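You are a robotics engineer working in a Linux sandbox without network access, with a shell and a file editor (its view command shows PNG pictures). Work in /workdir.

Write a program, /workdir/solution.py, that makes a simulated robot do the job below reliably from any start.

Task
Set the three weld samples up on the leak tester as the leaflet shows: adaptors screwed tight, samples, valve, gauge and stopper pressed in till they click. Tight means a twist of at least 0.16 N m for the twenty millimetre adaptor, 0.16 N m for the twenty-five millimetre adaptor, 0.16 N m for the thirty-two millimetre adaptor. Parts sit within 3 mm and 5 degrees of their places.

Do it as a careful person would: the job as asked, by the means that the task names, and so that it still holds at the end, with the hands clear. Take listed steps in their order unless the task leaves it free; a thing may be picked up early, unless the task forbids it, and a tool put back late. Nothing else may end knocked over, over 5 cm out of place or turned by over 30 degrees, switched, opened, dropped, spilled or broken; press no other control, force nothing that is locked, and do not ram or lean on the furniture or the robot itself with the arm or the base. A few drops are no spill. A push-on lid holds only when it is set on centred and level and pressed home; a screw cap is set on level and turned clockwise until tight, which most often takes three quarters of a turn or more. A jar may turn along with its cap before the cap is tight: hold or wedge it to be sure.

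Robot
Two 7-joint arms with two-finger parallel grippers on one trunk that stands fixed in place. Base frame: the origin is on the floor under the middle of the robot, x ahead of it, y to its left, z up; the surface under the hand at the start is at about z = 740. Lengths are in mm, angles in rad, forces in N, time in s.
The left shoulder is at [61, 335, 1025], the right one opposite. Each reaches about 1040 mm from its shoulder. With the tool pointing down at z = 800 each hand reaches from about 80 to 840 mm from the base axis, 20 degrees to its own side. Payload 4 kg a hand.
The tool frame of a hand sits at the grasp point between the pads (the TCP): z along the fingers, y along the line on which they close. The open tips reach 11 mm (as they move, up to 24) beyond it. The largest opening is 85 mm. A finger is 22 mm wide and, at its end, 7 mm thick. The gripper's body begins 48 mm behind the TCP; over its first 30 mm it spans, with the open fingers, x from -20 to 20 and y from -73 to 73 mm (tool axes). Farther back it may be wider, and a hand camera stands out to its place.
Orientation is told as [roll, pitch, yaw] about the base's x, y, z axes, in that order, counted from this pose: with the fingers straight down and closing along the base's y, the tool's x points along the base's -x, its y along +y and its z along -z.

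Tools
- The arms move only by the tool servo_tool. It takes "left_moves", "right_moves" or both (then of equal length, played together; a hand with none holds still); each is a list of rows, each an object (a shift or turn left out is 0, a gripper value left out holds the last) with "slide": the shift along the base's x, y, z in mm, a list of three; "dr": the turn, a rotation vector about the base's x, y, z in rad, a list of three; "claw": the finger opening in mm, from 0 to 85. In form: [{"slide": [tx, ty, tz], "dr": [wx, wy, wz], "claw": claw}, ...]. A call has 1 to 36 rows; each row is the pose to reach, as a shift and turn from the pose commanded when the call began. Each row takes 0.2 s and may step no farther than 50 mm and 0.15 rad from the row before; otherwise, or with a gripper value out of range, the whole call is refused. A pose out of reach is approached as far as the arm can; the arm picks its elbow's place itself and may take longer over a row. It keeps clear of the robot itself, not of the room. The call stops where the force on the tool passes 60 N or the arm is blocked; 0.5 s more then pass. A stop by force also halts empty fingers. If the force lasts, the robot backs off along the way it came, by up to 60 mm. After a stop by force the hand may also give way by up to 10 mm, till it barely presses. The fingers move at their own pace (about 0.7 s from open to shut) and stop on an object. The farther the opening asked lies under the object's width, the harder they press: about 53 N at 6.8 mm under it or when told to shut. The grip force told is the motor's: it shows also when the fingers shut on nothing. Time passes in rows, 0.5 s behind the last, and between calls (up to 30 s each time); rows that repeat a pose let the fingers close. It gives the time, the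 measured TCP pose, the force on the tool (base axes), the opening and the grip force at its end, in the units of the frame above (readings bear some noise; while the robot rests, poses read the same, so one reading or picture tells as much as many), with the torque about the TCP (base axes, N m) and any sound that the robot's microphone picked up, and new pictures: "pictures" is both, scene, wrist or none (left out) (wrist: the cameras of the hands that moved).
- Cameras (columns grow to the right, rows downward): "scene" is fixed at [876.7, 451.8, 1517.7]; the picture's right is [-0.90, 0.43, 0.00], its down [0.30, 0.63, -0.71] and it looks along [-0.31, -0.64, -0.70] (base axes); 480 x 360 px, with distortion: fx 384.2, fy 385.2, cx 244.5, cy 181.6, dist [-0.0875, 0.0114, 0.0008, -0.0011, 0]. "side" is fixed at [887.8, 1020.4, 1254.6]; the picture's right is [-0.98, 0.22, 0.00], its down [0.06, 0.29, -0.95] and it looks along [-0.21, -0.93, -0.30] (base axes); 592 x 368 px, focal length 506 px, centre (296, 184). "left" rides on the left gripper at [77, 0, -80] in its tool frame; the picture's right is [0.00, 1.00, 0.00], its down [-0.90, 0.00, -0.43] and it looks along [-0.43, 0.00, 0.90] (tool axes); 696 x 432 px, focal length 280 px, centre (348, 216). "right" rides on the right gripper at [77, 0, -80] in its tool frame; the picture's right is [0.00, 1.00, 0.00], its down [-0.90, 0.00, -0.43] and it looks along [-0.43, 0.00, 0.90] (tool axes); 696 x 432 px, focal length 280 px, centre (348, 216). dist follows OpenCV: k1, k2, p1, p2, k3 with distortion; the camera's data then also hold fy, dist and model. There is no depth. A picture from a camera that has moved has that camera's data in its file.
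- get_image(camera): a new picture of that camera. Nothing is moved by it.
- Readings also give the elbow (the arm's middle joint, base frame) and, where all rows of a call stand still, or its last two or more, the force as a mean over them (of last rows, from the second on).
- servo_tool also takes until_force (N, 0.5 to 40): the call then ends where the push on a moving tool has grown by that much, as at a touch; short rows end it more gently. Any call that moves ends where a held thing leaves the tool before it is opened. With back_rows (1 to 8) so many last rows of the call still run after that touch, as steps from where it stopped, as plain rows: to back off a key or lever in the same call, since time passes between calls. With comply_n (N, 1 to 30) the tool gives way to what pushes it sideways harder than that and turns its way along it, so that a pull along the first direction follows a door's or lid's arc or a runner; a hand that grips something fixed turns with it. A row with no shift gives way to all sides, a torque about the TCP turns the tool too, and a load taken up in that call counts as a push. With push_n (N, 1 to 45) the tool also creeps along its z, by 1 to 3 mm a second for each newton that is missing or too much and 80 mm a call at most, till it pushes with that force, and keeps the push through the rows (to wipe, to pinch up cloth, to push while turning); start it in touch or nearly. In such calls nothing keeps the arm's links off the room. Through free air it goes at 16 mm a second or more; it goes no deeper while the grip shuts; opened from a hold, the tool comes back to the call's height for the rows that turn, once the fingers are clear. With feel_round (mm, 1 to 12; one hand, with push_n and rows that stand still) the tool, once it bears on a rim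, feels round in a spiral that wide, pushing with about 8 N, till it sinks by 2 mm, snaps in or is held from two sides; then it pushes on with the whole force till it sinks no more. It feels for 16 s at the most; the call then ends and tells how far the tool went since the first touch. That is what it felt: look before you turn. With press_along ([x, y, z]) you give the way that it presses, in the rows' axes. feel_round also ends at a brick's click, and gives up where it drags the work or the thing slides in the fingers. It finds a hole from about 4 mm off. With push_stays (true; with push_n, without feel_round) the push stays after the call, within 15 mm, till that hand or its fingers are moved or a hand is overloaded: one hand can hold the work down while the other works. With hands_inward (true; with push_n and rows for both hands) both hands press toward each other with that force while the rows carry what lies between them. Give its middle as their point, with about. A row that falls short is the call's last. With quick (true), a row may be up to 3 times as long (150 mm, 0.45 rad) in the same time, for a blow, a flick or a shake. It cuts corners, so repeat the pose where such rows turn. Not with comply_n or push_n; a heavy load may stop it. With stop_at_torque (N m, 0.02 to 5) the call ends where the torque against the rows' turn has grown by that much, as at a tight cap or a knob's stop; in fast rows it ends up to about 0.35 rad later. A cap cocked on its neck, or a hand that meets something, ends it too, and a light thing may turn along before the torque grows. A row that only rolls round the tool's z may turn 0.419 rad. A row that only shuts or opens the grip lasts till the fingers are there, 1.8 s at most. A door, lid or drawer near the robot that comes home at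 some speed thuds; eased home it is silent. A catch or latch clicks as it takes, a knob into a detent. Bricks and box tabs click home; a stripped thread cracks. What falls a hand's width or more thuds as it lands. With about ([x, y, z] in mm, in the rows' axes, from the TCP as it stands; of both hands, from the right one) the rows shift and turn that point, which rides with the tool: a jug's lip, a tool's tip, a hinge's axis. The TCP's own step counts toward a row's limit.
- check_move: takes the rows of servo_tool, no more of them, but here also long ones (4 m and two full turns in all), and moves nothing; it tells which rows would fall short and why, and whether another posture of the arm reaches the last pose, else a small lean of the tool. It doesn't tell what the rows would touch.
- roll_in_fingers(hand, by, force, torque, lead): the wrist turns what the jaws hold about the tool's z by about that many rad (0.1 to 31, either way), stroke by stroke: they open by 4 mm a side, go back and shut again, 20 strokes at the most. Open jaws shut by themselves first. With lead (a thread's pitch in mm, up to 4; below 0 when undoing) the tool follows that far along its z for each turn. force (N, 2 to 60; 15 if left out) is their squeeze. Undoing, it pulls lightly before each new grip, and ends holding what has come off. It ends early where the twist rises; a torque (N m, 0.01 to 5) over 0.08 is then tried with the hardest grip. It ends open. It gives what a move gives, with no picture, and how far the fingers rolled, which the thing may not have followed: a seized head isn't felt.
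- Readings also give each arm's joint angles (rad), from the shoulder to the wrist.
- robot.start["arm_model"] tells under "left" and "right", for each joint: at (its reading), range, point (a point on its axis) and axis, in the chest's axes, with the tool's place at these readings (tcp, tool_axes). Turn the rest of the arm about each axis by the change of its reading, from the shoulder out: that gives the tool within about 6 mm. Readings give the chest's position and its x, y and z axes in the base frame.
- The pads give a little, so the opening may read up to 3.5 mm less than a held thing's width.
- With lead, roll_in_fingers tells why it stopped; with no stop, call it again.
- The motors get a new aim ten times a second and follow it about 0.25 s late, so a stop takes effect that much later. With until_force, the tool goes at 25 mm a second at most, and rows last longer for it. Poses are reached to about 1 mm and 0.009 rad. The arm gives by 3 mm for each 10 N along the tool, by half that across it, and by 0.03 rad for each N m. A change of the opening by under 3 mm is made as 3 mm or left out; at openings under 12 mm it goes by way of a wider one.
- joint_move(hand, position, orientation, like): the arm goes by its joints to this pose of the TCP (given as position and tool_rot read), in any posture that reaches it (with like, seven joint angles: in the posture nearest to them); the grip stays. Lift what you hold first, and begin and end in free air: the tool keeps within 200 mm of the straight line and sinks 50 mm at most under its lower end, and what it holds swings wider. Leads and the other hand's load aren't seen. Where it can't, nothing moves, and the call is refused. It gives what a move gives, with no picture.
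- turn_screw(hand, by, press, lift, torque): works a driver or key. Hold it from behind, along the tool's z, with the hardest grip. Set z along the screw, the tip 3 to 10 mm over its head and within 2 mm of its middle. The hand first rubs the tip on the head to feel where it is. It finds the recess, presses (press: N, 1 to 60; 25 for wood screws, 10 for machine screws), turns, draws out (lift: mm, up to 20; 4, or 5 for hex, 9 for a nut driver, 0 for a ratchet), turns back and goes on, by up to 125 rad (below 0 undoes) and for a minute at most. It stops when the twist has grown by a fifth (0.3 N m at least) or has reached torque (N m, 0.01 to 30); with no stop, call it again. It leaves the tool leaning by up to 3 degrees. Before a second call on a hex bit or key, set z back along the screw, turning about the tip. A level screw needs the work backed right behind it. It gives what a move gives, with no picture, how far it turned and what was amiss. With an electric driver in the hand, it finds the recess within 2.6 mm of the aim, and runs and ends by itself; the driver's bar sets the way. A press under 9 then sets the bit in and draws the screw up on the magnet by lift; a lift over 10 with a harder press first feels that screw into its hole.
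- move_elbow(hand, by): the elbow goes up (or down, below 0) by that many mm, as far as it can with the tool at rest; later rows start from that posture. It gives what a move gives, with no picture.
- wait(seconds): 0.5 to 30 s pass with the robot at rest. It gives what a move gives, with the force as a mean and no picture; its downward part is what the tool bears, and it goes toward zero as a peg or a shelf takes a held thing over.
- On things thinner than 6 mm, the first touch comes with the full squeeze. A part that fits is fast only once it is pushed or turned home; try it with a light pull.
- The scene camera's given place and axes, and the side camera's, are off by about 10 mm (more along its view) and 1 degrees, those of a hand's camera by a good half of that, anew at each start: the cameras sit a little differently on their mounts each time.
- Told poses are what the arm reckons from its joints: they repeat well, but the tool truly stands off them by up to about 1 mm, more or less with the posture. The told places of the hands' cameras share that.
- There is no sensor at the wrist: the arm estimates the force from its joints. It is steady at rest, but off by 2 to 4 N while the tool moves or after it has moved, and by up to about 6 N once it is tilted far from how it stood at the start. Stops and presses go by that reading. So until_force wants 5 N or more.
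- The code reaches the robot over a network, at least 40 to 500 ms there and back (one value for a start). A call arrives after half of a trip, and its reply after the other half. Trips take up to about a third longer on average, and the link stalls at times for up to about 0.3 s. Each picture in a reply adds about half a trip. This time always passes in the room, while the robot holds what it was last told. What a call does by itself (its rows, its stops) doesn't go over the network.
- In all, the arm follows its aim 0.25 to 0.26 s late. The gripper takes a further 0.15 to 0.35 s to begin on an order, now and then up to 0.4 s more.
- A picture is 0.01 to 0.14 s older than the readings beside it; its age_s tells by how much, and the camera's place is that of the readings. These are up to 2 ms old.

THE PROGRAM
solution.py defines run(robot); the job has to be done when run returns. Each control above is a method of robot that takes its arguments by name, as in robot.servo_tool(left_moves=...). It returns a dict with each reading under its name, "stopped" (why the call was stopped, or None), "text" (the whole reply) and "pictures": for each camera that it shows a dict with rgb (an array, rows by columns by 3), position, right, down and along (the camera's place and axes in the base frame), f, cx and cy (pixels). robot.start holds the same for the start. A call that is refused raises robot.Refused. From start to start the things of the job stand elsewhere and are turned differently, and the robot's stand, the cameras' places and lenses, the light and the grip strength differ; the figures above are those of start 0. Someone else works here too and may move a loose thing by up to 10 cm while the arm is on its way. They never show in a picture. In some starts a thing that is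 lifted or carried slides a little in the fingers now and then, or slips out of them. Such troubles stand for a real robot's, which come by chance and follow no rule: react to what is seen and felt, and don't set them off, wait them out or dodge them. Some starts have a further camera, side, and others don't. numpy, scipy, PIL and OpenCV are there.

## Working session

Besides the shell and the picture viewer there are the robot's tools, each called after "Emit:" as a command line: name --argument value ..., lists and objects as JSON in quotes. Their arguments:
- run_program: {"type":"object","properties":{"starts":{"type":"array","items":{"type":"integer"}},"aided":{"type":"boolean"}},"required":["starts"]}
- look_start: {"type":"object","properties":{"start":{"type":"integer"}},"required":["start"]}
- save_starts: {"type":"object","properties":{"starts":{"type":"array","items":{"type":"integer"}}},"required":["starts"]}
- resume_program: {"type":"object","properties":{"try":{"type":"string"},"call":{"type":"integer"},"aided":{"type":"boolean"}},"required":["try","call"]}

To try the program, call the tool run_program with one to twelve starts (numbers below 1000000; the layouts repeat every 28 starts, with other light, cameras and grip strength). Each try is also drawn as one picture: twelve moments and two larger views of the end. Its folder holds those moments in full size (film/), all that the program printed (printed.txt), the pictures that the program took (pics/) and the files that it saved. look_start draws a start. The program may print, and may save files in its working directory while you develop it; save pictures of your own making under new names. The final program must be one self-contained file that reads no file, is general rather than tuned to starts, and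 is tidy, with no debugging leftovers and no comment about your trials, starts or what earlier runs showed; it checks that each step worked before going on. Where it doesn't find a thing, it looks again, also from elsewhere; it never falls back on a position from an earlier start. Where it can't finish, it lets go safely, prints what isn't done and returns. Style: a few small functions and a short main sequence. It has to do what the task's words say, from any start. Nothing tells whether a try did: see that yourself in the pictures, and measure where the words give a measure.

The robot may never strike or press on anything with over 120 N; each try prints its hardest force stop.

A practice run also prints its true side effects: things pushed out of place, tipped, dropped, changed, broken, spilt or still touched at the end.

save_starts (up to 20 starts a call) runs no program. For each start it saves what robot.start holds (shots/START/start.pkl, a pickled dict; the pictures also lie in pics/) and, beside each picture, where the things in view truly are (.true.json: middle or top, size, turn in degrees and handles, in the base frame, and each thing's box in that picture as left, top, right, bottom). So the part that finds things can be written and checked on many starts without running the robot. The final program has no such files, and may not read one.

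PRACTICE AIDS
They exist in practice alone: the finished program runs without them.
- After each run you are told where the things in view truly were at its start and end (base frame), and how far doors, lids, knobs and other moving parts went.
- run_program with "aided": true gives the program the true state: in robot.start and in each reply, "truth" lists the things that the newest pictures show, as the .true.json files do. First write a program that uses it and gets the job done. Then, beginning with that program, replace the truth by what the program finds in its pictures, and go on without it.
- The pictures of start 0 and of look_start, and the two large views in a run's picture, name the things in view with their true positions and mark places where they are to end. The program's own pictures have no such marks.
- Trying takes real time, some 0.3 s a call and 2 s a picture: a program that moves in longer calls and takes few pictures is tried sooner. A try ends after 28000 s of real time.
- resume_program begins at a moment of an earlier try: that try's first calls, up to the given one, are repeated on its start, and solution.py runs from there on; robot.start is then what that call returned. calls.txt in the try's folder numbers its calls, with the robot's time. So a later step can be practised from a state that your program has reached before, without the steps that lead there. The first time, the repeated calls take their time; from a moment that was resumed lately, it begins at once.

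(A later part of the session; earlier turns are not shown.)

```bash
cd /workdir; cat src/g_job.py
```

```text
# ---------------------------------------------------------------- handling a part

DOWN = [0.0, 0.0, -1.0]
PITCH, THREAD = 2.0, 6.5  # an adaptor's lead per turn, and how far it travels till it is tight
FIRM = 0.3  # N m: the 0.16 that an adaptor needs, and what the reading may be off


def travel(cell, arm, goal, body, *without, claw=None):
    obstacles = cell.obstacles(*without) + cell.other(arm).solids
    for give in (0, 1):
        way = arm.route(arm.pose, arm.angles, goal, obstacles, body, give)
        if way:
            return arm.run(way[0], claw)
    raise Setback(f"the {arm.side} hand has no free way")


def apart(part, one, other):
    return norm(carry(one, part.skin) - carry(other, part.skin), axis=1).max()


def descend(arm, goal):
    """Lower the hand toward the goal till it touches something; tell how far over the goal it stays."""
    for force in (6, 7):
        if arm.pose[2, 3] > goal[2, 3] + 1.5:
            arm.move(goal, until_force=force)
            show("descend", arm, goal)  # DEV
    return arm.pose[2, 3] - goal[2, 3]


def approach(cell, move):
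    """Bring the open fingers over the part; if it lies loose, see from there where exactly."""
    arm, part, known = move.arm, move.part, move.part.pose
    travel(cell, arm, shift(Z, HOVER) @ known @ move.hold, move.grip.hand, claw=move.grip.opening)
    view = None if part.in_mouth else cell.photo(arm)
    if view and view.shows(carry(known, part.skin), cell.scenery(part)).mean() > 0.3:
        loose = (part, frame(part.middle), [5, 5, 0, 0, 0, 0.15])
        quality = fit([part], [view], cell.scenery(part), [loose], (16, 10, 6, 4, 3, 2))
        print("  again", round(quality, 2), round(apart(part, known, part.pose), 1), view.shows(carry(known, part.skin), cell.scenery(part)).mean().round(2))  # DEV
        keep("again", cell, arm, part, known)  # DEV
        if quality < 0.12 or apart(part, known, part.pose) > 12:
            raise Setback(f"the {part.name} isn't where it was")
    arm.move(shift(Z, 35) @ part.pose @ move.hold)


def holding(move):
    return abs(move.arm.gap - move.grip.width) < 4


def shut(move):
    move.arm.servo([{"claw": move.grip.width - 8}])
    if not holding(move):
        raise Setback(f"the fingers don't hold the {move.part.name}")


def pick(cell, move):
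    approach(cell, move)
    if descend(move.arm, move.part.pose @ move.hold) > 3:
        raise Setback(f"the fingers met something on their way to the {move.part.name}")
    shut(move)


def draw_in(cell, move, goal):
    """Bring a part from the table's edge further in, so that it isn't carried over the floor."""
    arm, obstacles = move.arm, cell.obstacles(move.part) + cell.other(move.arm).solids
    spot = carry(inv(cell.tester.pose), move.part.middle[None])[0, :2]
    way = cell.tester.pose[:3, :2] @ (np.clip(spot, [-160, -320], [325, 320]) - spot)
    for rise in (20, 35) if norm(way) > 10 else ():
        path = frame(np.linspace(0 * way, way, 5) + rise * Z) @ arm.pose
        room = clearance(carry(np.r_[path, shift(Z, [40, 80, 120]) @ path[-1]], laden(move)), obstacles).min()
        trace = arm.follow(arm.angles, path, obstacles)
        if room > 6 and len(trace) == len(path) and arm.route(path[-1], trace[-1], goal, obstacles, laden(move)):
            print("  drawn in", way, rise)  # DEV
            return arm.run(path)


def take_to_goal(cell, move, height, set_down):
    """Carry the part to this height over its goal and set it down there; failing that, put it back."""
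    arm, part, goal = move.arm, move.part, shift(Z, height) @ move.goal @ move.hold
    try:
        draw_in(cell, move, goal)
        travel(cell, arm, goal, laden(move), part)
        if not holding(move):
            raise Setback(f"the {part.name} has slipped out of the fingers")
        set_down(move)
    except Setback:
        if holding(move):
            with suppress(Setback):
                travel(cell, arm, shift(Z, 25) @ part.pose @ move.hold, laden(move), part)
            descend(arm, shift(Z, TABLE_HEIGHT - arm.pose[2, 3]) @ arm.pose)
        raise


def let_go(cell):
    """Open the fingers, wider if they catch on something, and take the hand up and away."""
    arm = cell.arm
    for wider in (0, 12):
        if arm.gap < arm.opening + wider - 2:
            arm.servo([{"claw": min(arm.opening + wider, 85)}])
        if arm.pose[2, 3] > TABLE_HEIGHT + 260 or not arm.move(shift(Z, 35) @ arm.pose, until_force=10)["stopped"]:
            break
        print("CAUGHT", arm.read("force"))  # DEV
    cell.withdraw(arm)


def enter(move):
    """Lower the part into its base's mouth, feeling for it if it comes down on the rim."""
    arm, goal = move.arm, move.goal @ move.hold
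    if descend(arm, goal) > ENTERED:
        arm.servo([{}], push_n=10, press_along=DOWN, feel_round=5)
        show("feel", arm, goal)  # DEV
    x, y, z = place_of(arm.pose - goal)
    if z > ENTERED or np.hypot(x, y) > 5.5:
        arm.servo([{"slide": [0, 0, 20]}, {"slide": [0, 0, 40]}])
        raise Setback(f"the {move.part.name} doesn't go in")


def free_rows(cell, move, path):
    """How many rows of a path with the part in its base's mouth the arm can play."""
    arm = move.arm
    room = clearance(carry(path, move.grip.hand), cell.obstacles(move.part) + cell.other(arm).solids)
    free = path[:np.cumprod(np.isfinite(arm.strain(path)) & (room > 1.5)).sum()]
    trace = arm.follow(arm.angles, free, cell.obstacles())
    return max([row + 1 for row, joints in enumerate(trace) if arm.at_ease(joints)], default=1)


def swivel(cell, move):
    """Turn the part to its goal without taking it out of its base's mouth; tell whether the arm could."""
    arm, axis = move.arm, move.part.seat
    short = turn_of(move.goal @ inv(move.part.pose))[2]
    for angle in (short, short - np.copysign(2 * PI, short)):
        path = axis @ spin(Z, np.linspace(0, angle, int(abs(angle) / 0.13) + 2)) @ inv(axis) @ arm.pose
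        if free_rows(cell, move, path) == len(path):
            arm.run(path)
            show(f"swivelled {angle:.1f}", arm, move.goal @ move.hold)  # DEV
            return True
    return False


def stroke(cell, move, way, height, **options):
    """Turn the hand about the adaptor's axis as far as it can; tell how far it did."""
    arm, axis = move.arm, move.part.seat
    start = turn_of(inv(axis) @ arm.pose @ inv(move.hold))[2]
    angles = way * 0.14 * np.arange(0.5, 36)
    heights = np.maximum(height + np.minimum(angles, 0) * PITCH / (2 * PI), 0)
    path = axis @ spin(Z, start + angles) @ shift(Z, heights) @ move.hold
    arm.play(path[:free_rows(cell, move, path)], **options)
    return (way * (turn_of(inv(axis) @ arm.pose @ inv(move.hold))[2] - start) + 0.5) % (2 * PI) - 0.5


def tighten(move, idle):
    """Twist on by a little, harder each time, and let go; gives the twist that the adaptor bore."""
    arm, axis, most = move.arm, move.part.seat, idle
    for angle in (0.06, 0.09, 0.12):
        if most - idle < 0.6:
            arm.move(axis @ spin(Z, -angle) @ inv(axis) @ arm.pose)
            most = max(most, arm.read("torque")[2])
    arm.servo([{"claw": move.grip.opening}])
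    print("   twist", idle, most, arm.read("torque")[2], arm.link.reading.get("heard", ""))  # DEV
    return most - (idle + arm.read("torque")[2]) / 2


def screw(cell, move):
    """Turn the adaptor clockwise, stroke by stroke, till it is down and bears a firm twist.

    A twist that is only just firm is tried a second time."""
    arm, left, twists = move.arm, np.clip((move.arm.pose - move.goal @ move.hold)[2, 3], 0, THREAD), [0]
    for _ in range(25):
        idle, turned = arm.read("torque")[2], stroke(cell, move, -1, max(left, 0), stop_at_torque=0.45)
        left -= turned * PITCH / (2 * PI)
        show(f"turn {turned:.2f} {left:.1f}", arm, move.goal @ move.hold)  # DEV
        if left > (2 if arm.link.reading["stopped"] else -2):
            arm.servo([{"claw": move.grip.opening}])
        else:
            twists.append(tighten(move, idle))
            if twists[-1] > 1.5 * FIRM or np.mean(twists[-2:]) > FIRM:
                return
        if left < -9:
            break
        stroke(cell, move, 1, max(left, 0))
        shut(move)
    raise Setback(f"the {move.part.name} doesn't get tight")


def push(arm, spot, forces, until_click=False):
    """Push down with one force after the other, keeping over the spot while the arm gives sideways."""
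    clicks, aside, give = arm.link.clicks, np.zeros(3), np.zeros(3)
    for force in forces:
        rows = [{"slide": (share * (-give * force - aside)).tolist()} for share in (0.4, 0.7, 0.9, 1, 1, 1, 1)]
        stopped = arm.servo(rows, push_n=force, press_along=DOWN)["stopped"]
        show(f"push {force}", arm, spot)  # DEV
        if stopped or (until_click and arm.link.clicks > clicks):
            break
        aside = -give * force
        give = give + 0.7 * place_of(arm.pose - spot) * [1, 1, 0] / force


def wiggle(arm, force, width):
    """Rock the part under the finger tips in a spiral, out and in again, to free it if it is canted."""
    share = np.linspace(0, 1, 36)
    path = place_of(spin(Z, 6 * PI * share) @ shift(X, width * np.sin(PI * share)))
    arm.servo([{"slide": point.tolist()} for point in path], push_n=force, press_along=DOWN)
    show(f"wiggle {force}", arm)  # DEV


def fit_part(cell, move):
    """Screw an adaptor on; set another part in its base's mouth, and seat it with a push."""
    part, clicks = move.part, cell.link.clicks
    pick(cell, move)
    if not part.in_mouth or (isinstance(part, Gauge) and not swivel(cell, move)):
        take_to_goal(cell, move, part.depth + 14, enter)
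    part.pose = move.goal
    if isinstance(part, Adaptor):
        screw(cell, move)
        part.done = True
    elif not isinstance(part, Gauge) or move.goal[:3, 0] @ cell.tester.pose[:3, 0] < -0.99:
        push(move.arm, move.goal @ move.hold, (9, 16, 24, 32, 2) if part.ready else (9, 16, 2))
        show("seated", move.arm, move.goal @ move.hold)  # DEV
        part.done, part.ready = cell.link.clicks > clicks, True
    let_go(cell)


def press_part(cell, move):
    """Press the part down with the finger tips, ever harder, till it clicks."""
    arm, part, clicks = move.arm, move.part, cell.link.clicks
    part.ready, top = False, part.pose @ move.hold
    approach(cell, move)
    for width, force, shove in ((0, 0, 0), (5, 24, 3), (7, 32, 6)):
        descend(arm, top)
        if width:
            push(arm, top, (10, 17, force))
            wiggle(arm, force, width)
        if cell.link.clicks == clicks:
            push(arm, top, (10, 17, 24, 31, 38, 45), until_click=True)
        if shove and cell.link.clicks == clicks:
            arm.servo([{"slide": [0, 0, -shove]}] * 3)
            show("shove", arm)  # DEV
        part.done, sunk = cell.link.clicks > clicks, top[2, 3] - arm.pose[2, 3]
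        arm.servo([{"slide": [0, 0, 45]}])
        if part.done:
            return let_go(cell)
        if sunk > ENTERED:
            break
        if isinstance(part, Stopper) and sunk > 1.8:  # its ends look alike, but the wrong one goes in deeper
            part.pose = part.pose @ shift(Z, part.length - 3) @ spin(Y, PI)
            return let_go(cell)
        arm.move(shift(Z, 20) @ top)
    raise Setback(f"the {part.name} doesn't click")


def clear_part(cell, move):
    """Put the part down where it will be handier to take."""
    pick(cell, move)
    take_to_goal(cell, move, 20, lambda move: descend(move.arm, shift(Z, -3) @ move.goal @ move.hold))
    move.part.pose = move.goal
    let_go(cell)


def drag_part(cell, move):
    """Drag the part along under the finger tips, and see where it has got to."""
    arm, part, way = move.arm, move.part, place_of(move.goal) - place_of(move.part.pose)
    approach(cell, move)
    descend(arm, shift(Z, -4) @ part.pose @ move.hold)
    arm.servo([{}] * 3, push_n=6, press_along=DOWN)
    rows = [{"slide": (share * way).tolist()} for share in np.linspace(0, 1, int(norm(way) / 3) + 1)]
    arm.servo(rows, push_n=6, press_along=DOWN)
    show(f"dragged {way}", arm, move.goal @ move.hold)  # DEV
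    arm.move(shift(Z, 20) @ arm.pose)
    let_go(cell)
    cell.survey(arm)


# ---------------------------------------------------------------- the job

def attempt(cell, part, planner, action):
    """Do with the part what the planner finds, or change to the arm that it needs; tell whether either."""
    move = part.pose is not None and planner(cell, part)
    if move and move.arm is not cell.arm:
        cell.work_with(move.arm)
        if not move.arm.calibrated:
            cell.survey(move.arm)
    elif move:
        print(f"{cell.link.reading['t']:.0f}", action.__name__, part.name, move.arm.side, move.grip.width, round(move.cost, 1), np.degrees(np.arccos(-np.array([part.pose @ move.hold, move.goal @ move.hold])[:, 2, 2].clip(-1, 1))).round())  # DEV
        tool = part.pose @ move.hold
        try:
            action(cell, move)
        except Setback:
            part.failures.append((move.arm, tool))
            raise
    return bool(move)


def shift_part(cell, part):
    """Take the part to a handier place, or else drag it; tell whether there was a way."""
    shifted = part.shifts < 12 and (attempt(cell, part, plan_clearing, clear_part)
                                    or attempt(cell, part, plan_dragging, drag_part))
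    part.shifts += shifted
    return shifted


def make_room(cell):
    """Bring out the parts that the standing samples would shut in."""
    for part in cell.steps[1] + cell.steps[2]:
        while not part.done and part.pose is not None and shut_in(cell, part):
            if not shift_part(cell, part):
                break


def do_step(cell, step):
    for _ in range(25):
        waiting = [part for part in step if not part.done and part.base.done]
        if not waiting:
            return
        if not (any(attempt(cell, part, plan_pressing, press_part) for part in waiting)
                or any(attempt(cell, part, plan_fitting, fit_part) for part in waiting)
                or any(shift_part(cell, part) for part in waiting)):
            break
    raise Setback("found no way to take the " + " or the ".join(part.name for part in waiting))


def work_round(cell):
    """Look the table over, and do the first step that isn't done; tell whether there was one."""
    cell.survey(cell.arm)
    if cell.lost:
        cell.survey(cell.other(cell.arm))
    for step in cell.steps:
        if not all(part.done for part in step):
            if step is cell.steps[1]:
                make_room(cell)
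            do_step(cell, step)
            return True
    return False


def show(tag, arm, goal=None):  # DEV
    r = arm.link.reading  # DEV
    print(" ", tag, r["t"], place_of(arm.pose) - (0 if goal is None else place_of(goal)), "F", arm.read("force"), "T", arm.read("torque")[2], "gap", arm.gap, r[arm.side + "_grip_force"], (r["stopped"] or "")[17:50], r.get("heard", ""))  # DEV


def keep(tag, cell, arm, part, pose):  # DEV
    import pickle  # DEV
    pickle.dump((tag, cell.link.reading["t"], arm.side, cell.parts.index(part), pose, cell.tester.pose, cell.leaflet.pose, [p.pose for p in cell.parts], arm.mount.pose), open("kept.pkl", "ab"))  # DEV


def run(robot):
    cell, setbacks = Cell(robot), []
    for _ in range(24):
        try:
            if not work_round(cell):
                return
        except Setback as setback:
            print(f"Setback at {cell.link.reading['t']:.0f} s: {setback}")
            setbacks.append(str(setback))
            with suppress(Setback):
                let_go(cell)
            if setbacks.count(setbacks[-1]) > 6:
                break
    print("Not done:", ", ".join(part.name for part in cell.parts if not part.done) or "the last look")
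```

```bash
cd /workdir; cat src/c_vision.py; cat dev/build.sh dev/hooks.py dev/ed.py dev/all.sh
```

```text
# ---------------------------------------------------------------- seeing

CAMERA = frame([77, 0, -79.3]) @ spin(Y, -0.4455) @ spin(Z, PI / 2)  # in the tool frame


class View:
    """One picture; that of a hand's camera also knows the arm and how the hand stood."""

    def __init__(self, picture, arm=None):
        self.rgb, self.arm = np.asarray(picture["rgb"]), arm
        axes = np.transpose([picture["right"], picture["down"], picture["along"]])
        self.told = frame(picture["position"], Rotation.from_matrix(axes).as_rotvec())
        self.focal, self.middle = picture["f"], np.array([picture["cx"], picture["cy"]]) - 0.5
        self.bend = picture.get("dist", [0, 0])[:2]
        self.hand = moved(arm.pose, hand_solids(arm.gap)[:10]) if arm else []

    @property
    def pose(self):
        return self.told @ self.arm.mount.pose if self.arm else self.told

    def project(self, points):
        pose = self.pose
        local = (points - place_of(pose)) @ pose[:3, :3]
        flat = local[..., :2] / np.maximum(local[..., 2:], 1)
        if any(self.bend):
            square = np.minimum(np.sum(flat ** 2, -1, keepdims=True), 2)
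            flat = flat * (1 + self.bend[0] * square + self.bend[1] * square ** 2)
        return (flat * self.focal + self.middle).astype(np.float32)

    def rays(self, pixels):
        return unit(np.c_[(pixels - self.middle) / self.focal, np.ones(len(pixels))]) @ self.pose[:3, :3].T

    def shows(self, points, solids, colour=None):
        """Which points lie in the picture unhidden; with a colour: and before a thing of another."""
        eye, pixels = place_of(self.pose), self.project(points)
        share, hit = cast(eye, points, solids + self.hand)
        shown = (1 - share) * norm(points - eye, axis=1) < 1
        if colour is not None:
            shown &= np.array([solid.colour for solid in solids + self.hand] + [colour])[hit] != colour
        return shown & (pixels > 3).all(1) & (pixels < np.array(self.rgb.shape[1::-1]) - 4).all(1)

    def learn_colours(self, table):
        """How well each pixel suits each colour, judged against the colour of the table's top."""
        def over(value, low, high):
            return np.clip((value - low) / (high - low), 0, 1)

        self.light = cv2.GaussianBlur(self.rgb.astype(np.float32), (0, 0), 0.7) / np.float32(table.mean())
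        level = np.log((self.light * table.mean() + 8) / (table + 8)).astype(np.float32)
        red, bright, blue = level[..., 0] - level[..., 1], level[..., 1], level[..., 2] - level[..., 1]
        neutral = over(blue - red, 0.12, 0.28) * over(red, -0.6, -0.4) * over(blue, 0.65, 0.45)
        maps = {GREEN: over(red, -0.4, -0.8) * over(blue, 0.1, -0.2), BLUE: over(blue, 0.4, 0.65) * over(red, 0.3, 0),
                RED: over(red, 0.35, 0.7), BRASS: over(blue, -0.1, -0.3) * over(red, -0.5, -0.3),
                BLACK: np.maximum(neutral * over(bright, 0.2, -0.2), over(bright, -1, -1.4)),
                GREY: neutral * over(bright, -0.6, -0.2)}
        maps[WOOD] = over(np.hypot(red, blue), 0.25, 0.12)
        self.colours = [np.uint8(255 * maps[colour]) for colour in sorted(maps)]

    def suits(self, colours, pixels):
        """How well the pixels (last but one axis: one for each colour) suit the colours, 0 to 1."""
        result = np.zeros(pixels.shape[:-1], np.float32)
        for colour in set(colours):
            result[..., colours == colour] = sample(self.colours[colour], pixels[..., colours == colour, :]) / 255
        return result


def sample(image, pixels):
    flat = np.ascontiguousarray(pixels, np.float32).reshape(-1, pixels.shape[-2], 2)
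    values = cv2.remap(image, flat, None, cv2.INTER_LINEAR)
    return values.reshape(pixels.shape[:-1] + image.shape[2:])


def guess_bench(views):
    """Roughly where the tester is: a pale bar of its size with the brown top all round it."""
    def mean(image, size, ahead, left):
        return np.roll(cv2.blur(image, size), (-ahead, -left), (0, 1))

    cells = grid(range(-700, 700, 5), range(-700, 700, 5), [32]).reshape(280, 280, 3)
    found = []
    for heading in np.radians(range(-90, 90, 5)):
        points, score = carry(frame([550, 100, TABLE_HEIGHT], heading * Z), cells), 0
        for view in views:
            pale = np.log(view.rgb[..., 2].astype(np.float32) + 30)
            flat = cv2.remap(pale, view.project(points), None, cv2.INTER_LINEAR, borderMode=cv2.BORDER_REPLICATE)
            steps = [mean(flat, (16, 8), 0, v) - mean(flat, (16, 5), u, v) for u in (-11, 11) for v in (-16, 0, 16)]
            steps += [mean(flat, (16, 8), 0, 16 * end) - mean(flat, (5, 8), 0, 31 * end) for end in (-1, 1)]
            contrast = np.clip(np.sort(steps, 0)[:3].mean(0), 0, 0.7)
            score = score + cv2.dilate(contrast, np.ones((7, 7))) + 0.2 * contrast
        found.append((score.max(), frame(points.reshape(-1, 3)[score.argmax()] - 32 * Z, heading * Z)))
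    return max(found, key=lambda entry: entry[0])[1]


def find_edges(view, thing, others, width):
    """Match the thing's visible edges with edges in the picture, up to width pixels to each side.

    Gives the model's points, the edges' normals, the pixels found and how good each one is."""
    eye, own = place_of(view.pose), thing.solids
    step = max(norm(eye - place_of(thing.pose)) / 80, max(solid.half.max() for solid in own) / 25)
    points, directions = map(np.concatenate, zip(*(edges(solid, eye, step) for solid in own)))
    seen = view.shows(points, own + others)
    points, pixels = points[seen], view.project(points[seen])
    along = unit(view.project(points + directions[seen]) - pixels)
    normals = along @ np.array([[0, 1], [-1, 0]])
    solids = own + others
    hits = cast(eye, eye + view.rays(np.r_[pixels - 1.5 * normals, pixels + 1.5 * normals]), solids + view.hand)[1]
    hits = hits.reshape(2, -1)
    colours = np.array([solid.colour for solid in solids + view.hand] + [-1])[hits]
    sides = np.where(hits < len(own), colours, -1)
    keep = (sides.max(0) >= 0) & (hits.max(0) < len(solids))
    points, pixels, along, normals, sides = points[keep], pixels[keep], along[keep], normals[keep], sides[:, keep]
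    worth = np.where(colours[0] == colours[1], 0.3, 1.0)[keep]
    if not keep.any():
        return points, normals, pixels, worth, worth
    offsets = np.arange(-width - 2, width + 2.1, 0.5)
    lines = pixels + offsets[:, None, None] * normals
    profile = sum(sample(view.light, lines + aside * along) for aside in (-1.2, 0, 1.2)) / 3
    slope = norm(profile[2:] - profile[:-2], axis=2)
    before, here, after = slope[2:-4], slope[3:-3], slope[4:-2]
    merit = here / (here + 0.05 + 0.05 * profile[4:-4].mean(2)) * (here >= np.maximum(before, after))
    for side, other, beside in ((*sides, lines[:-8]), (*sides[::-1], lines[8:])):
        match = view.suits(np.where(side < 0, other, side), beside)
        merit = merit * (0.25 + 0.75 * np.where(side < 0, 1 - match, match))
    best = np.argmax(merit / (1 + (offsets[4:-4, None] / width) ** 2), 0), np.arange(len(points))
    peak = 0.25 * (after - before)[best] / np.maximum((2 * here - before - after)[best], 1e-6)
    found = pixels + (offsets[4:-4][best[0]] + np.clip(peak, -0.5, 0.5))[:, None] * normals
    return carry(inv(thing.pose), points), normals, found, merit[best], worth


def fit(things, views, others, loose, widths=(8, 5, 3, 2, 2)):
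    """Move what is loose till the things' edges lie on those of the views; tell how well they do.

    loose lists (thing or camera mount, frame to move it in, spread of its six freedoms)."""
    def put(change):
        for (item, pivot, spread), home, part in zip(loose, homes, change.reshape(-1, 6)):
            item.pose = pivot @ frame(*(part * spread).reshape(2, 3)) @ inv(pivot) @ home

    def misses(change):
        put(change)
        return np.concatenate([np.sum(normals * (view.project(carry(thing.pose, points)) - found), 1)
                               for view, thing, points, normals, found, _, _ in matches])

    homes, change = [item.pose for item, _, _ in loose], np.zeros(6 * len(loose))
    for width in widths:
        matches = [(view, thing, *find_edges(view, thing, others + [
            solid for other in things if other is not thing for solid in other.solids], width))
                   for view in views for thing in things]
        merit, worth = (np.concatenate([match[k] for match in matches]) for k in (5, 6))
        miss = misses(change)
        slopes = np.array([(misses(change + nudge) - miss) / 0.02 for nudge in 0.02 * np.eye(len(change))])
        step = np.zeros(len(change))
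        for scale in (width / 2, width / 3, width / 4):
            weighted = slopes * merit * worth / (1 + ((miss + step @ slopes) / scale) ** 2) / width
            step = -np.linalg.solve(weighted @ slopes.T + np.eye(len(change)), weighted @ miss + change)
        change = change + step
        miss = misses(change)
    return np.sum(worth * merit / (1 + miss ** 4)) / (worth.sum() + 10)


def guesses(part, rest, views, others, cells):
    """The likeliest poses of a part that rests in this way over one of the cells, by its colours."""
    eye, below = 5000 * Z, grid(range(-48, 49, 6), range(-24, 25, 6), [0])
    share, hit = cast(eye, below, moved(rest, part.shape))
    colours = np.array([solid.colour for solid in part.shape] + [WOOD])[hit]
    points = eye + (below[colours != WOOD] - eye) * share[colours != WOOD, None]
    colours = colours[colours != WOOD]
    weights = 1 / np.bincount(colours)[colours] / len(set(colours))
    telling = points[colours == colours.min()]
    anchor = telling[norm(telling - telling.mean(0), axis=1).argmin()]
    spots = cells + anchor[2] * Z
    suit = np.array([view.suits(np.array([colours.min()]), view.project(spots[:, None]))[:, 0] for view in views])
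    spots, suit = spots[suit.max(0) > 0.5], suit[:, suit.max(0) > 0.5]
    seen = np.array([view.shows(spots, others, colours.min()) for view in views])
    support = (suit * seen).sum(0) / (seen.sum(0) + 0.5)
    best = np.argsort(-support)[:min(500, np.sum(support > 0.3))]
    if not len(best):
        return []
    poses = frame(spots[best, None], np.outer(circle(20), Z)) @ frame(-anchor)
    score = np.zeros(poses.shape[:2])
    for view, shown in zip(views, seen[:, best]):
        if shown.any():
            score[shown] += view.suits(colours, view.project(carry(poses[shown], points))) @ weights
    score, poses = (score / (seen[:, best].sum(0)[:, None] + 0.5)).ravel(), poses.reshape(-1, 4, 4) @ rest
    ends, found = carry(poses, np.outer([0, part.length], Z)), []
    while len(found) < 3 and score.max() > 0.3:
        index = score.argmax()
        found.append(poses[index])
        score[norm(ends - ends[index], axis=2).max(1) < 25] = 0
    return found


def refine(part, views, others):
    """Fit a loose part to the nearest views that show it; tell how well it fits.

    If it fits about as well resting on the flat top under it, it is taken to do so."""
    marks = carry(part.pose, part.skin[::len(part.skin) // 12])
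    views = [view for view in views if view.shows(marks, others).mean() > 0.5]
    views = sorted(views, key=lambda view: norm(place_of(view.pose) - part.middle))[:4]
    if not views:
        return 0
    widths = [width for width in (16, 10) if width * norm(place_of(views[0].pose) - part.middle) < 3000]
    loose = (part, frame(part.middle), [5, 5, 3, 0.05, 0.05, 0.2])
    quality = fit([part], views, others, [loose], widths + [6, 4, 3, 2])
    free, ends = part.pose, np.outer([0, part.length], Z)
    ground = part.middle - Z * min(cast(part.middle, part.middle[None] - Z, others)[0][0], 1000)
    rests = (frame(ground, np.outer(circle(240), Z))[:, None] @ part.rests).reshape(-1, 4, 4)
    errors = norm(carry(rests, ends) - carry(free, ends), axis=2).max(1)
    if errors.min() < 4:
        part.pose = rests[np.argmin(errors - rests[:, :3, 0] @ free[:3, 0])]
        resting = fit([part], views, others, [(part, frame(part.middle), [3, 3, 0, 0, 0, 0.1])], (3, 2, 2))
        if resting > 0.85 * quality and clearance(carry(part.pose, part.skin), others) > -2:
            return resting
    part.pose = free
    return quality


def find_dial(gauge, views, others):
    """Turn the gauge's model round if the dial's fine marks show on its back, or none on its face."""
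    votes = 0
    for view, side in itertools.product(views, (1, -1)):
        points = carry(gauge.pose, grid([10.1 * side], range(-13, 14), range(43, 70)))
        shown, bright = view.shows(points, gauge.solids + others), view.light[..., 1]
        if shown.mean() > 0.5:
            pixels, blank = view.project(points[shown]), cv2.morphologyEx(bright, cv2.MORPH_CLOSE, np.ones((7, 7)))
            marks = sample(1 - (bright + 0.01) / (blank + 0.01), pixels)
            votes += side * cv2.contourArea(cv2.convexHull(pixels)) * min(np.percentile(marks, 90) - 0.09, 0.07)
    if votes < 0:
        gauge.pose = gauge.pose @ spin(Z, PI)


def search(part, views, others, attitudes, cells):
    """Put the part where it best fits the views; tell how well it fits.

    It is looked for where it was, on its seat, and in each of the attitudes over each of the cells."""
    def attempt(start):
        part.pose = start
        quality = refine(part, views, others)
        room = clearance(carry(part.pose, part.skin)[:, None], others)
        possible = part.in_mouth or (room.min() > -6 and np.median(room) > 0)
        results.append((quality * possible - 0.05 * (part.pose[2, 2] < -0.5), part.pose))
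        results.sort(key=lambda result: -result[0])

    results, set_in = [], part.in_mouth
    if part.pose is not None:
        attempt(part.pose)
    if not (set_in and part.in_mouth and results[0][0] > 0.2):
        starts = [guess for rest in attitudes for guess in guesses(part, rest, views, others, cells)]
        for start in starts + (list(part.seat @ spin(Z, circle(6) / 2)) if part.base.done else []):
            attempt(start)
    if not results:
        return 0
    part.pose = results[0][1]
    if abs(part.pose[2, 2]) < 0.5:
        attempt(frame(part.middle, PI * Z) @ frame(-part.middle) @ part.pose)
    search.results = results  # DEV
    quality, part.pose = results[0]
    if isinstance(part, Gauge):
        find_dial(part, views, others)
    return quality


cd /workdir
cat src/[a-z]_*.py > dev/prog.py
if [ "$1" = clean ]; then python3 dev/strip.py; else cat dev/prog.py $1 dev/hooks.py > solution.py; fi
python3 -c "import ast;ast.parse(open('solution.py').read())" && wc -l solution.py


import pickle as _pk, time as _tm
class _Log:
    def __init__(s,robot):
        s._r=robot; s.start=robot.start; s.Refused=robot.Refused; s._f=open('log.pkl','wb')
        s._put('start',{},robot.start)
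    def _put(s,name,kw,r):
        r=dict(r)
        if 'pictures' in r:
            r['pictures']={k:{**{a:b for a,b in c.items() if a!='rgb'},'png':cv2.imencode('.png',np.asarray(c['rgb'])[...,::-1])[1]} for k,c in r['pictures'].items()}
        _pk.dump((name,kw,r),s._f); s._f.flush()
    def __getattr__(s,name):
        f=getattr(s._r,name)
        def call(**kw):
            r=f(**kw); s._put(name,kw,r); return r
        return call
import builtins as _b
_out=open('dev.txt','w')
def print(*a):
    _b.print(*a,file=_out,flush=True)
    if any(w in str(a) for w in ('Setback','Not done','NO WAY','CAUGHT','real ')): _b.print(*a)
_run=run
def run(robot):
    np.set_printoptions(precision=2,suppress=True,linewidth=170)
    t=_tm.time(); c=_tm.process_time()
    try: _run(_Log(robot))
    finally: print('real %.0f cpu %.0f'%(_tm.time()-t,_tm.process_time()-c), _tm.strftime('%H:%M:%S'))
class Ed:
    def __init__(s,p): s.p='/workdir/src/'+p; s.s=open(s.p).read()
    def sub(s,a,b):
        assert s.s.count(a)==1,(s.s.count(a),a); s.s=s.s.replace(a,b); s.save(); return s
    def cut(s,a,z,b):
        i=s.s.index(a); j=s.s.index(z,i+1) if z else len(s.s); s.s=s.s[:i]+b+s.s[j:]; s.save(); return s
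    def save(s): open(s.p,'w').write(s.s)
cd /workdir/dev; export OMP_NUM_THREADS=1 OPENBLAS_NUM_THREADS=1
python3 $1 0 2 > o0.txt 2>&1 & python3 $1 1 2 > o1.txt 2>&1; wait; sort -n o0.txt o1.txt
```

```bash
cd /workdir/dev; cat bed.py t18.py t59.py t54.py; cat t60.py t61.py
```

```text
from data import *
class Mock(Fake):
    def __init__(s,start): s.start=start
def bed(s):
    tp,lp,pp,side,start,last=pickle.load(open(f'/workdir/dev/cells/{s}.pkl','rb'))
    old=P.guess_bench,P.View; P.guess_bench=lambda v:tp; P.View=lambda *a:None
    start=dict(start,pictures={k:None for k in('scene','left','right')}); cell=Cell(Mock(start)); P.guess_bench,P.View=old
    cell.link.reading=dict(last); cell.leaflet.pose=lp
    for p,q in zip(cell.parts,pp): p.pose=q
    if s not in (3,21): cell.parts[7].pose=cell.parts[7].pose@spin(Z,PI)
    cell.by=dict(zip(KEYS,cell.parts)); cell.key={p:k for k,p in cell.by.items()}
    cell.arm=[a for a in cell.arms if a.side==side][0]; cell.arm.calibrated=True; cell.parked=cell.other(cell.arm)
    def setarm(arm,pose,angles):
        r=cell.link.reading; r[arm.side+'_position']=place_of(pose); r[arm.side+'_joint angles']=angles
        r[arm.side+'_tool_rot']=Rotation.from_matrix((pose@spin(Y,PI))[:3,:3]).as_euler('xyz')
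    for arm in cell.arms:
        def run(path,claw=None,arm=arm):
            tr=arm.follow(arm.angles,np.r_[[arm.pose],path],[]); assert len(tr)==len(path)+1,'follow'
            setarm(arm,path[-1],tr[-1])
        def raise_elbow(arm=arm):
            a=arm.angles
            if abs(a[2])<=0.8: return
            for _ in range(60):
                tool,pts,ax=arm.forward(a); J=np.c_[np.cross(ax,place_of(tool)-pts)/1000,ax]
                n=np.linalg.svd(J.T)[2][-1]; up=sum(n[i]*np.cross(ax[i],pts[3]-pts[i])[2] for i in range(3))
                if abs(up)<8: break
                b=a+0.05*n*np.sign(up)
                if (b<arm.model['range'][:,0]+.05).any() or (b>arm.model['range'][:,1]-.05).any(): break
                a=b
            setarm(arm,arm.pose,a)
        arm.run=run; arm.raise_elbow=raise_elbow
    cell.setarm=setarm
    return cell
def act(cell,m):
    arm,part=m.arm,m.part; pick,place=part.pose@m.hold,m.goal@m.hold
    w=arm.route(arm.pose,arm.angles,shift(Z,HOVER)@pick,cell.obstacles(),m.grip.hand)
    w=arm.route(pick,w[1],place,cell.obstacles(part),laden(m))
    up=shift(Z,60)@place; tr=arm.follow(w[1],[up,up],[]); cell.setarm(arm,*((up,tr[-1]) if tr else (place,w[1]))); part.pose=m.goal; cell.link.reading[arm.side+'_finger_gap']=m.grip.opening; cell.withdraw(arm)
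def desc(cell,m):
    a,b=m.part.pose@m.hold,m.goal@m.hold
    return f"{cell.key[m.part]}{m.arm.side[0].upper()}{m.part.grips.index(m.grip) if m.grip in m.part.grips else ''}:{m.cost:.1f}({np.degrees(np.arccos(min(1,-a[2,2]))):.0f},{np.degrees(np.arccos(min(1,-b[2,2]))):.0f})"
from bed import *
import warnings; warnings.simplefilter("ignore")
P.print=lambda *a:None
for s in ([int(x) for x in sys.argv[1].split(',') if x] if ',' in sys.argv[1] else range(28)[int(sys.argv[1])::2]):
    cell=bed(s); out=f'{s:2d}'; t=time.time()
    def survey(arm): arm.calibrated=True
    cell.survey=survey; ww=cell.work_with
    def work_with(arm):
        global out
        if arm is cell.arm: return
        try: ww(arm)
        except Setback:
            out+=f' NOPARK{cell.arm.angles}'; sg=np.sign(cell.arm.shoulder[1]); cell.setarm(cell.arm,frame([270,1.3*cell.arm.shoulder[1],1090],PI*Y),np.array([-.18*sg,-.19,.22*sg,1.88,0,1.45,1.5])); cell.parked=cell.arm; cell.arm=arm
        out+=' |'
    cell.work_with=work_with
    def fit_part(cell,m):
        global out; out+=' '+desc(cell,m); act(cell,m); m.part.done=isinstance(m.part,Adaptor); m.part.ready=not isinstance(m.part,Gauge) or m.goal[:3,0]@cell.tester.pose[:3,0]<-0.99
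    def clear_part(cell,m):
        global out; out+=' CLR-'+desc(cell,m); act(cell,m)
    def drag_part(cell,m):
        global out; p=m.part; way=place_of(m.goal)-place_of(p.pose); home=p.pose
        out+=' DRAG-'+desc(cell,m)+str((way@cell.tester.pose[:3,:2]).round().astype(int)); act(cell,m)
        ac=unit(np.cross(home[:3,2],Z))*(abs(home[2,2])<.7 and not isinstance(p,Gauge)); p.pose=frame(0.85*(way-ac*(way@ac)/2))@home
    def press_part(cell,m):
        global out; out+=" P%s%.0f"%(m.arm.side[0],np.degrees(np.arccos(min(1,-(m.goal@m.hold)[2,2])))); act(cell,m); m.part.done=True
    P.fit_part,P.clear_part,P.drag_part,P.press_part=fit_part,clear_part,drag_part,press_part
    for step in cell.steps:
        try:
            if step is cell.steps[1]: make_room(cell); out+=' ;'
            do_step(cell,step)
        except Setback as e:
            todo=[p for p in step if not p.done]; out+=' STUCK:'+','.join(cell.key[p] for p in todo)
            pickle.dump(([p.pose for p in cell.parts],cell.link.reading,cell.arm.side),open(f'cells/stuck{s}.pkl','wb'))
            for p in todo: p.pose=p.seat; p.done=True
    print(out,f'{(time.time()-t):.0f}s',flush=True)
"""fuzz: a part dropped somewhere; can the planner finish its step?"""
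from bed import *
import warnings,traceback; warnings.simplefilter("ignore")
P.print=lambda *a:None
half=int(sys.argv[1]); rng=np.random.default_rng(half+int(os.environ.get('SEED',0))*2)
KS=os.environ.get('KS','s25,s32,s20').split(',')
T0=time.time()
while time.time()-T0<float(os.environ.get('T',500)):
    s=int(rng.integers(28)); cell=bed(s); key=KS[rng.integers(len(KS))]; part=cell.by[key]
    order='a25 a32 a20 s25 s32 s20 gau val sto'.split()
    for k in order[:order.index(key)]: p=cell.by[k]; p.pose=p.seat@spin(Z,turn_of(cell.tester.pose)[2]+PI); p.done=True
    for _ in range(500):
        u,v,h=rng.uniform(-130,115),rng.uniform(-200,200),rng.uniform(0,2*PI)
        rest=part.rests[2 if key[0]=='s' and key!='sto' or key in('gau','val') else rng.integers(3)]
        part.pose=cell.tester.pose@frame([u,v,0],h*Z)@rest
        if clearance(carry(part.pose,part.skin),cell.things(part)+cell.leaflet_room)>0.5: break
    start=part.pose
    out=''; t=time.time()
    def survey(arm): arm.calibrated=True
    cell.survey=survey; ww=cell.work_with
    def work_with(arm):
        global out
        if arm is cell.arm: return
        try: ww(arm)
        except Setback:
            out+=f' NOPARK'; sg=np.sign(cell.arm.shoulder[1]); cell.setarm(cell.arm,frame([270,1.3*cell.arm.shoulder[1],1090],PI*Y),np.array([-.18*sg,-.19,.22*sg,1.88,0,1.45,1.5])); cell.parked=cell.arm; cell.arm=arm
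        out+=' |'
    cell.work_with=work_with
    def fit_part(cell,m):
        global out; out+=' '+desc(cell,m); act(cell,m); m.part.done=True
    def clear_part(cell,m):
        global out; out+=' CLR-'+desc(cell,m); act(cell,m)
    def drag_part(cell,m):
        global out; p=m.part; way=place_of(m.goal)-place_of(p.pose); home=p.pose
        out+=' DRAG'+str((way@cell.tester.pose[:3,:2]).round().astype(int)); act(cell,m)
        ac=unit(np.cross(home[:3,2],Z))*(abs(home[2,2])<.7 and not isinstance(p,Gauge)); p.pose=frame(0.85*(way-ac*(way@ac)/2))@home
    P.fit_part,P.clear_part,P.drag_part=fit_part,clear_part,drag_part
    res='OK'
    try: do_step(cell,[part])
    except Setback as e: res='STUCK'
    except Exception as e: res='CRASH'; out+=traceback.format_exc()[-400:]
    print(res,key,'z%.0f'%start[2,2],s,'u %.0f v %.0f h %.0f'%(u,v,np.degrees(h)),out[:200],'%.0fs'%(time.time()-t),flush=True)
from data import *
import glob
for d in sorted(glob.glob('/workdir/runs/0[23]*')):
    if int(d.split('/')[-1][:3])<21: continue
    try: L=load(d+'/log.pkl')
    except Exception: continue
    for k,(n,kw,r) in enumerate(L):
        if r.get('stopped') and 'left the tool' in r['stopped']:
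            h='left' if 'left_moves' in kw else 'right'
            p0=np.array(L[k-1][2][h+'_position']); p1=np.array(r[h+'_position'])
            before={}; after={}
            for _,_,q in L[:k]: before.update(truth(q))
            for _,_,q in L[k+3:k+32][::-1]: after.update(truth(q))
            if (p1-p0)[2]<55: continue
            if not before: print(d[-11:],'unaided'); continue
            key=min((x for x in before if x in KEYS),key=lambda x:norm(np.array(before[x]['centre'])-p0))
            a=after.get(key)
            print(d[-11:],key,'pick',p0.round(),'hand',(p1-p0).round(),'landed',None if a is None else (np.array(a['centre'])-before[key]['centre']).round(),None if a is None else (a['centre'][2],a.get('tilt')),r.get('heard'))
    del L
from bed import *
P.print=lambda *a:None
for s,u,v,h in ((21,-126,-79,360),(21,-98,-50,152),(10,-59,-105,230)):
    cell=bed(s); part=cell.by['sto']
    for k in 'a25 a32 a20 s25 s32 s20 gau val'.split(): p=cell.by[k]; p.pose=p.seat@spin(Z,turn_of(cell.tester.pose)[2]+PI); p.done=True
    part.pose=cell.tester.pose@frame([u,v,0],np.radians(h)*Z)@part.rests[2]
    for grip in part.grips:
        fingers=grip.holds[:,:3,2]; picking=grip.costs+tilt_cost(-fingers@part.pose[2,:3],1.1)
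        i,c=rate(cell,part,grip,np.broadcast_to(part.pose,grip.holds.shape),grip.holds,picking[:,None])
        print(s,len(grip.holds),np.isfinite(picking).sum(),len(i), np.unique(np.degrees(np.arccos(fingers[i]@-Z)).round()))
        print('  leans',np.unique(np.degrees(np.arccos(fingers@-Z)).round(),return_counts=True))
    old=P.plan
    def plan(cell,part,goals,costs,st=1.65):
        print(' goals',len(goals),np.unique(goals[:,2,2].round(),return_counts=True)); o=[m for g in part.grips for m in moves(cell,part,g,goals,costs,st)]; print(' options',len(o)); return choose(cell,o)
    P.plan=plan; m=plan_clearing(cell,part); print(m and desc(cell,m)); m=plan_fitting(cell,part); print(m and desc(cell,m)); P.plan=old
from bed import *
P.print=lambda *a:None
for s,u,v,h in ((21,-126,-79,360),):
    cell=bed(s); part=cell.by['sto']
    for k in 'a25 a32 a20 s25 s32 s20 gau val'.split(): p=cell.by[k]; p.pose=p.seat@spin(Z,turn_of(cell.tester.pose)[2]+PI); p.done=True
    part.pose=cell.tester.pose@frame([u,v,0],np.radians(h)*Z)@part.rests[2]; print(part.pose, part.middle)
    grip=part.grips[0]; tools=part.pose@grip.holds; ok=(-tools[:,2,2]>np.cos(1.1))&(abs(tools[:,2,1])<0.1)
    tools=tools[ok]; ob=cell.obstacles(part); holds=grip.holds[ok]
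    f=clearance(carry(tools,grip.fingers),ob,7); b=clearance(carry(tools,grip.body),ob,25)
    lifted=inv(part.pose)@shift(Z,np.array([[6],[16],[30]]))@tools; own=clearance(carry(lifted,grip.open_pads),part.shape).min(0)
    st=[a.strain(tools) for a in cell.arms]
    for i in range(len(tools)): print(round(np.degrees(np.arccos(-holds[i,2,2]))),holds[i,:3,3].round(),holds[i,:3,0].round(1),'f %.1f b %.1f own %.1f st %.1f %.1f'%(f[i],b[i],own[i],st[0][i],st[1][i]))
```

```bash
cd /workdir/dev; timeout 500 python3 t54.py 2>&1 | tail -50; ls ../runs | tail -30
```

```text
022_start14 a20 pick [264.  41. 770.] hand [101. 276. 100.] landed [ 31. 208.   0.] (756.0, 0) None
022_start14 gau pick [356.  50. 770.] hand [  0.   0. 167.] landed [-24.  12.   0.] (755.0, 96) None
022_start24 gau pick [587.  87. 774.] hand [-15.  10.  67.] landed [ 21. -27.   0.] (755.0, 96) None
/022_start7 s25 pick [585.   0. 772.] hand [ -0.   0. 168.] landed [-7.  9.  0.] (756.0, 86) None
/022_start7 val pick [ 599. -170.  774.] hand [  0.  -1. 140.] landed [27. -2.  0.] (755.0, 89) None
025_start31 s25 pick [523. 129. 775.] hand [ -0.   1. 136.] landed [-12.   0.   0.] (756.0, 86) None
025_start34 a25 pick [470.  27. 770.] hand [ 2.  0. 71.] landed [1. 2. 0.] (756.0, 0) None
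025_start36 a20 pick [402.  66. 770.] hand [ 13.   1. 100.] landed [20.  3.  0.] (756.0, 0) None
025_start36 a20 pick [423.  68. 770.] hand [ -0.   1. 100.] landed [ 5. -1.  0.] (756.0, 0) None
025_start36 gau pick [ 330. -130.  770.] hand [  1.  -0. 158.] landed [-17.  -4.   0.] (755.0, 96) None
026_start32 s25 pick [683. 115. 771.] hand [ -0.   0. 150.] landed [27. 18.  0.] (756.0, 86) None
026_start47 gau pick [491. 260. 769.] hand [  0.  -1. 156.] landed [-19.  -1.   0.] (755.0, 96) None
026_start49 s32 pick [369. 590. 780.] hand [  8. -46. 209.] landed [-80.  33.   1.] (760.0, 85) thud
026_start84 a25 pick [ 419. -173.  770.] hand [13. -0. 71.] landed [8. 3. 0.] (756.0, 0) None
030_start50 gau pick [ 430. -125.  771.] hand [  0.   0. 156.] landed [-25.  12.   0.] (755.0, 96) None
030_start55 s25 pick [338. 708. 771.] hand [ -0.  -0. 168.] landed [  5. -28.  33.] (788.0, 0) None
3_start1007 s25 pick [339. 656. 806.] hand [ 13. -29. 134.] landed [ -21.  143. -774.] (16.0, 86) thud
3_start2021 s25 pick [450.  88. 772.] hand [ -0.  -0. 168.] landed [ 415. -104. -740.] (16.0, 86) None
030_start54
030_start55
030_start58
030_start59
030_start60
030_start73
031_start1001
031_start1003
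031_start1005
031_start1007
031_start1009
031_start1011
031_start1013
031_start1015
031_start1017
031_start1019
031_start1021
031_start1023
033_start1007
033_start1015
033_start2016
033_start2018
033_start2021
033_start2024
033_start2026
033_start2028
033_start2029
033_start2032
033_start2036
033_start2039
```

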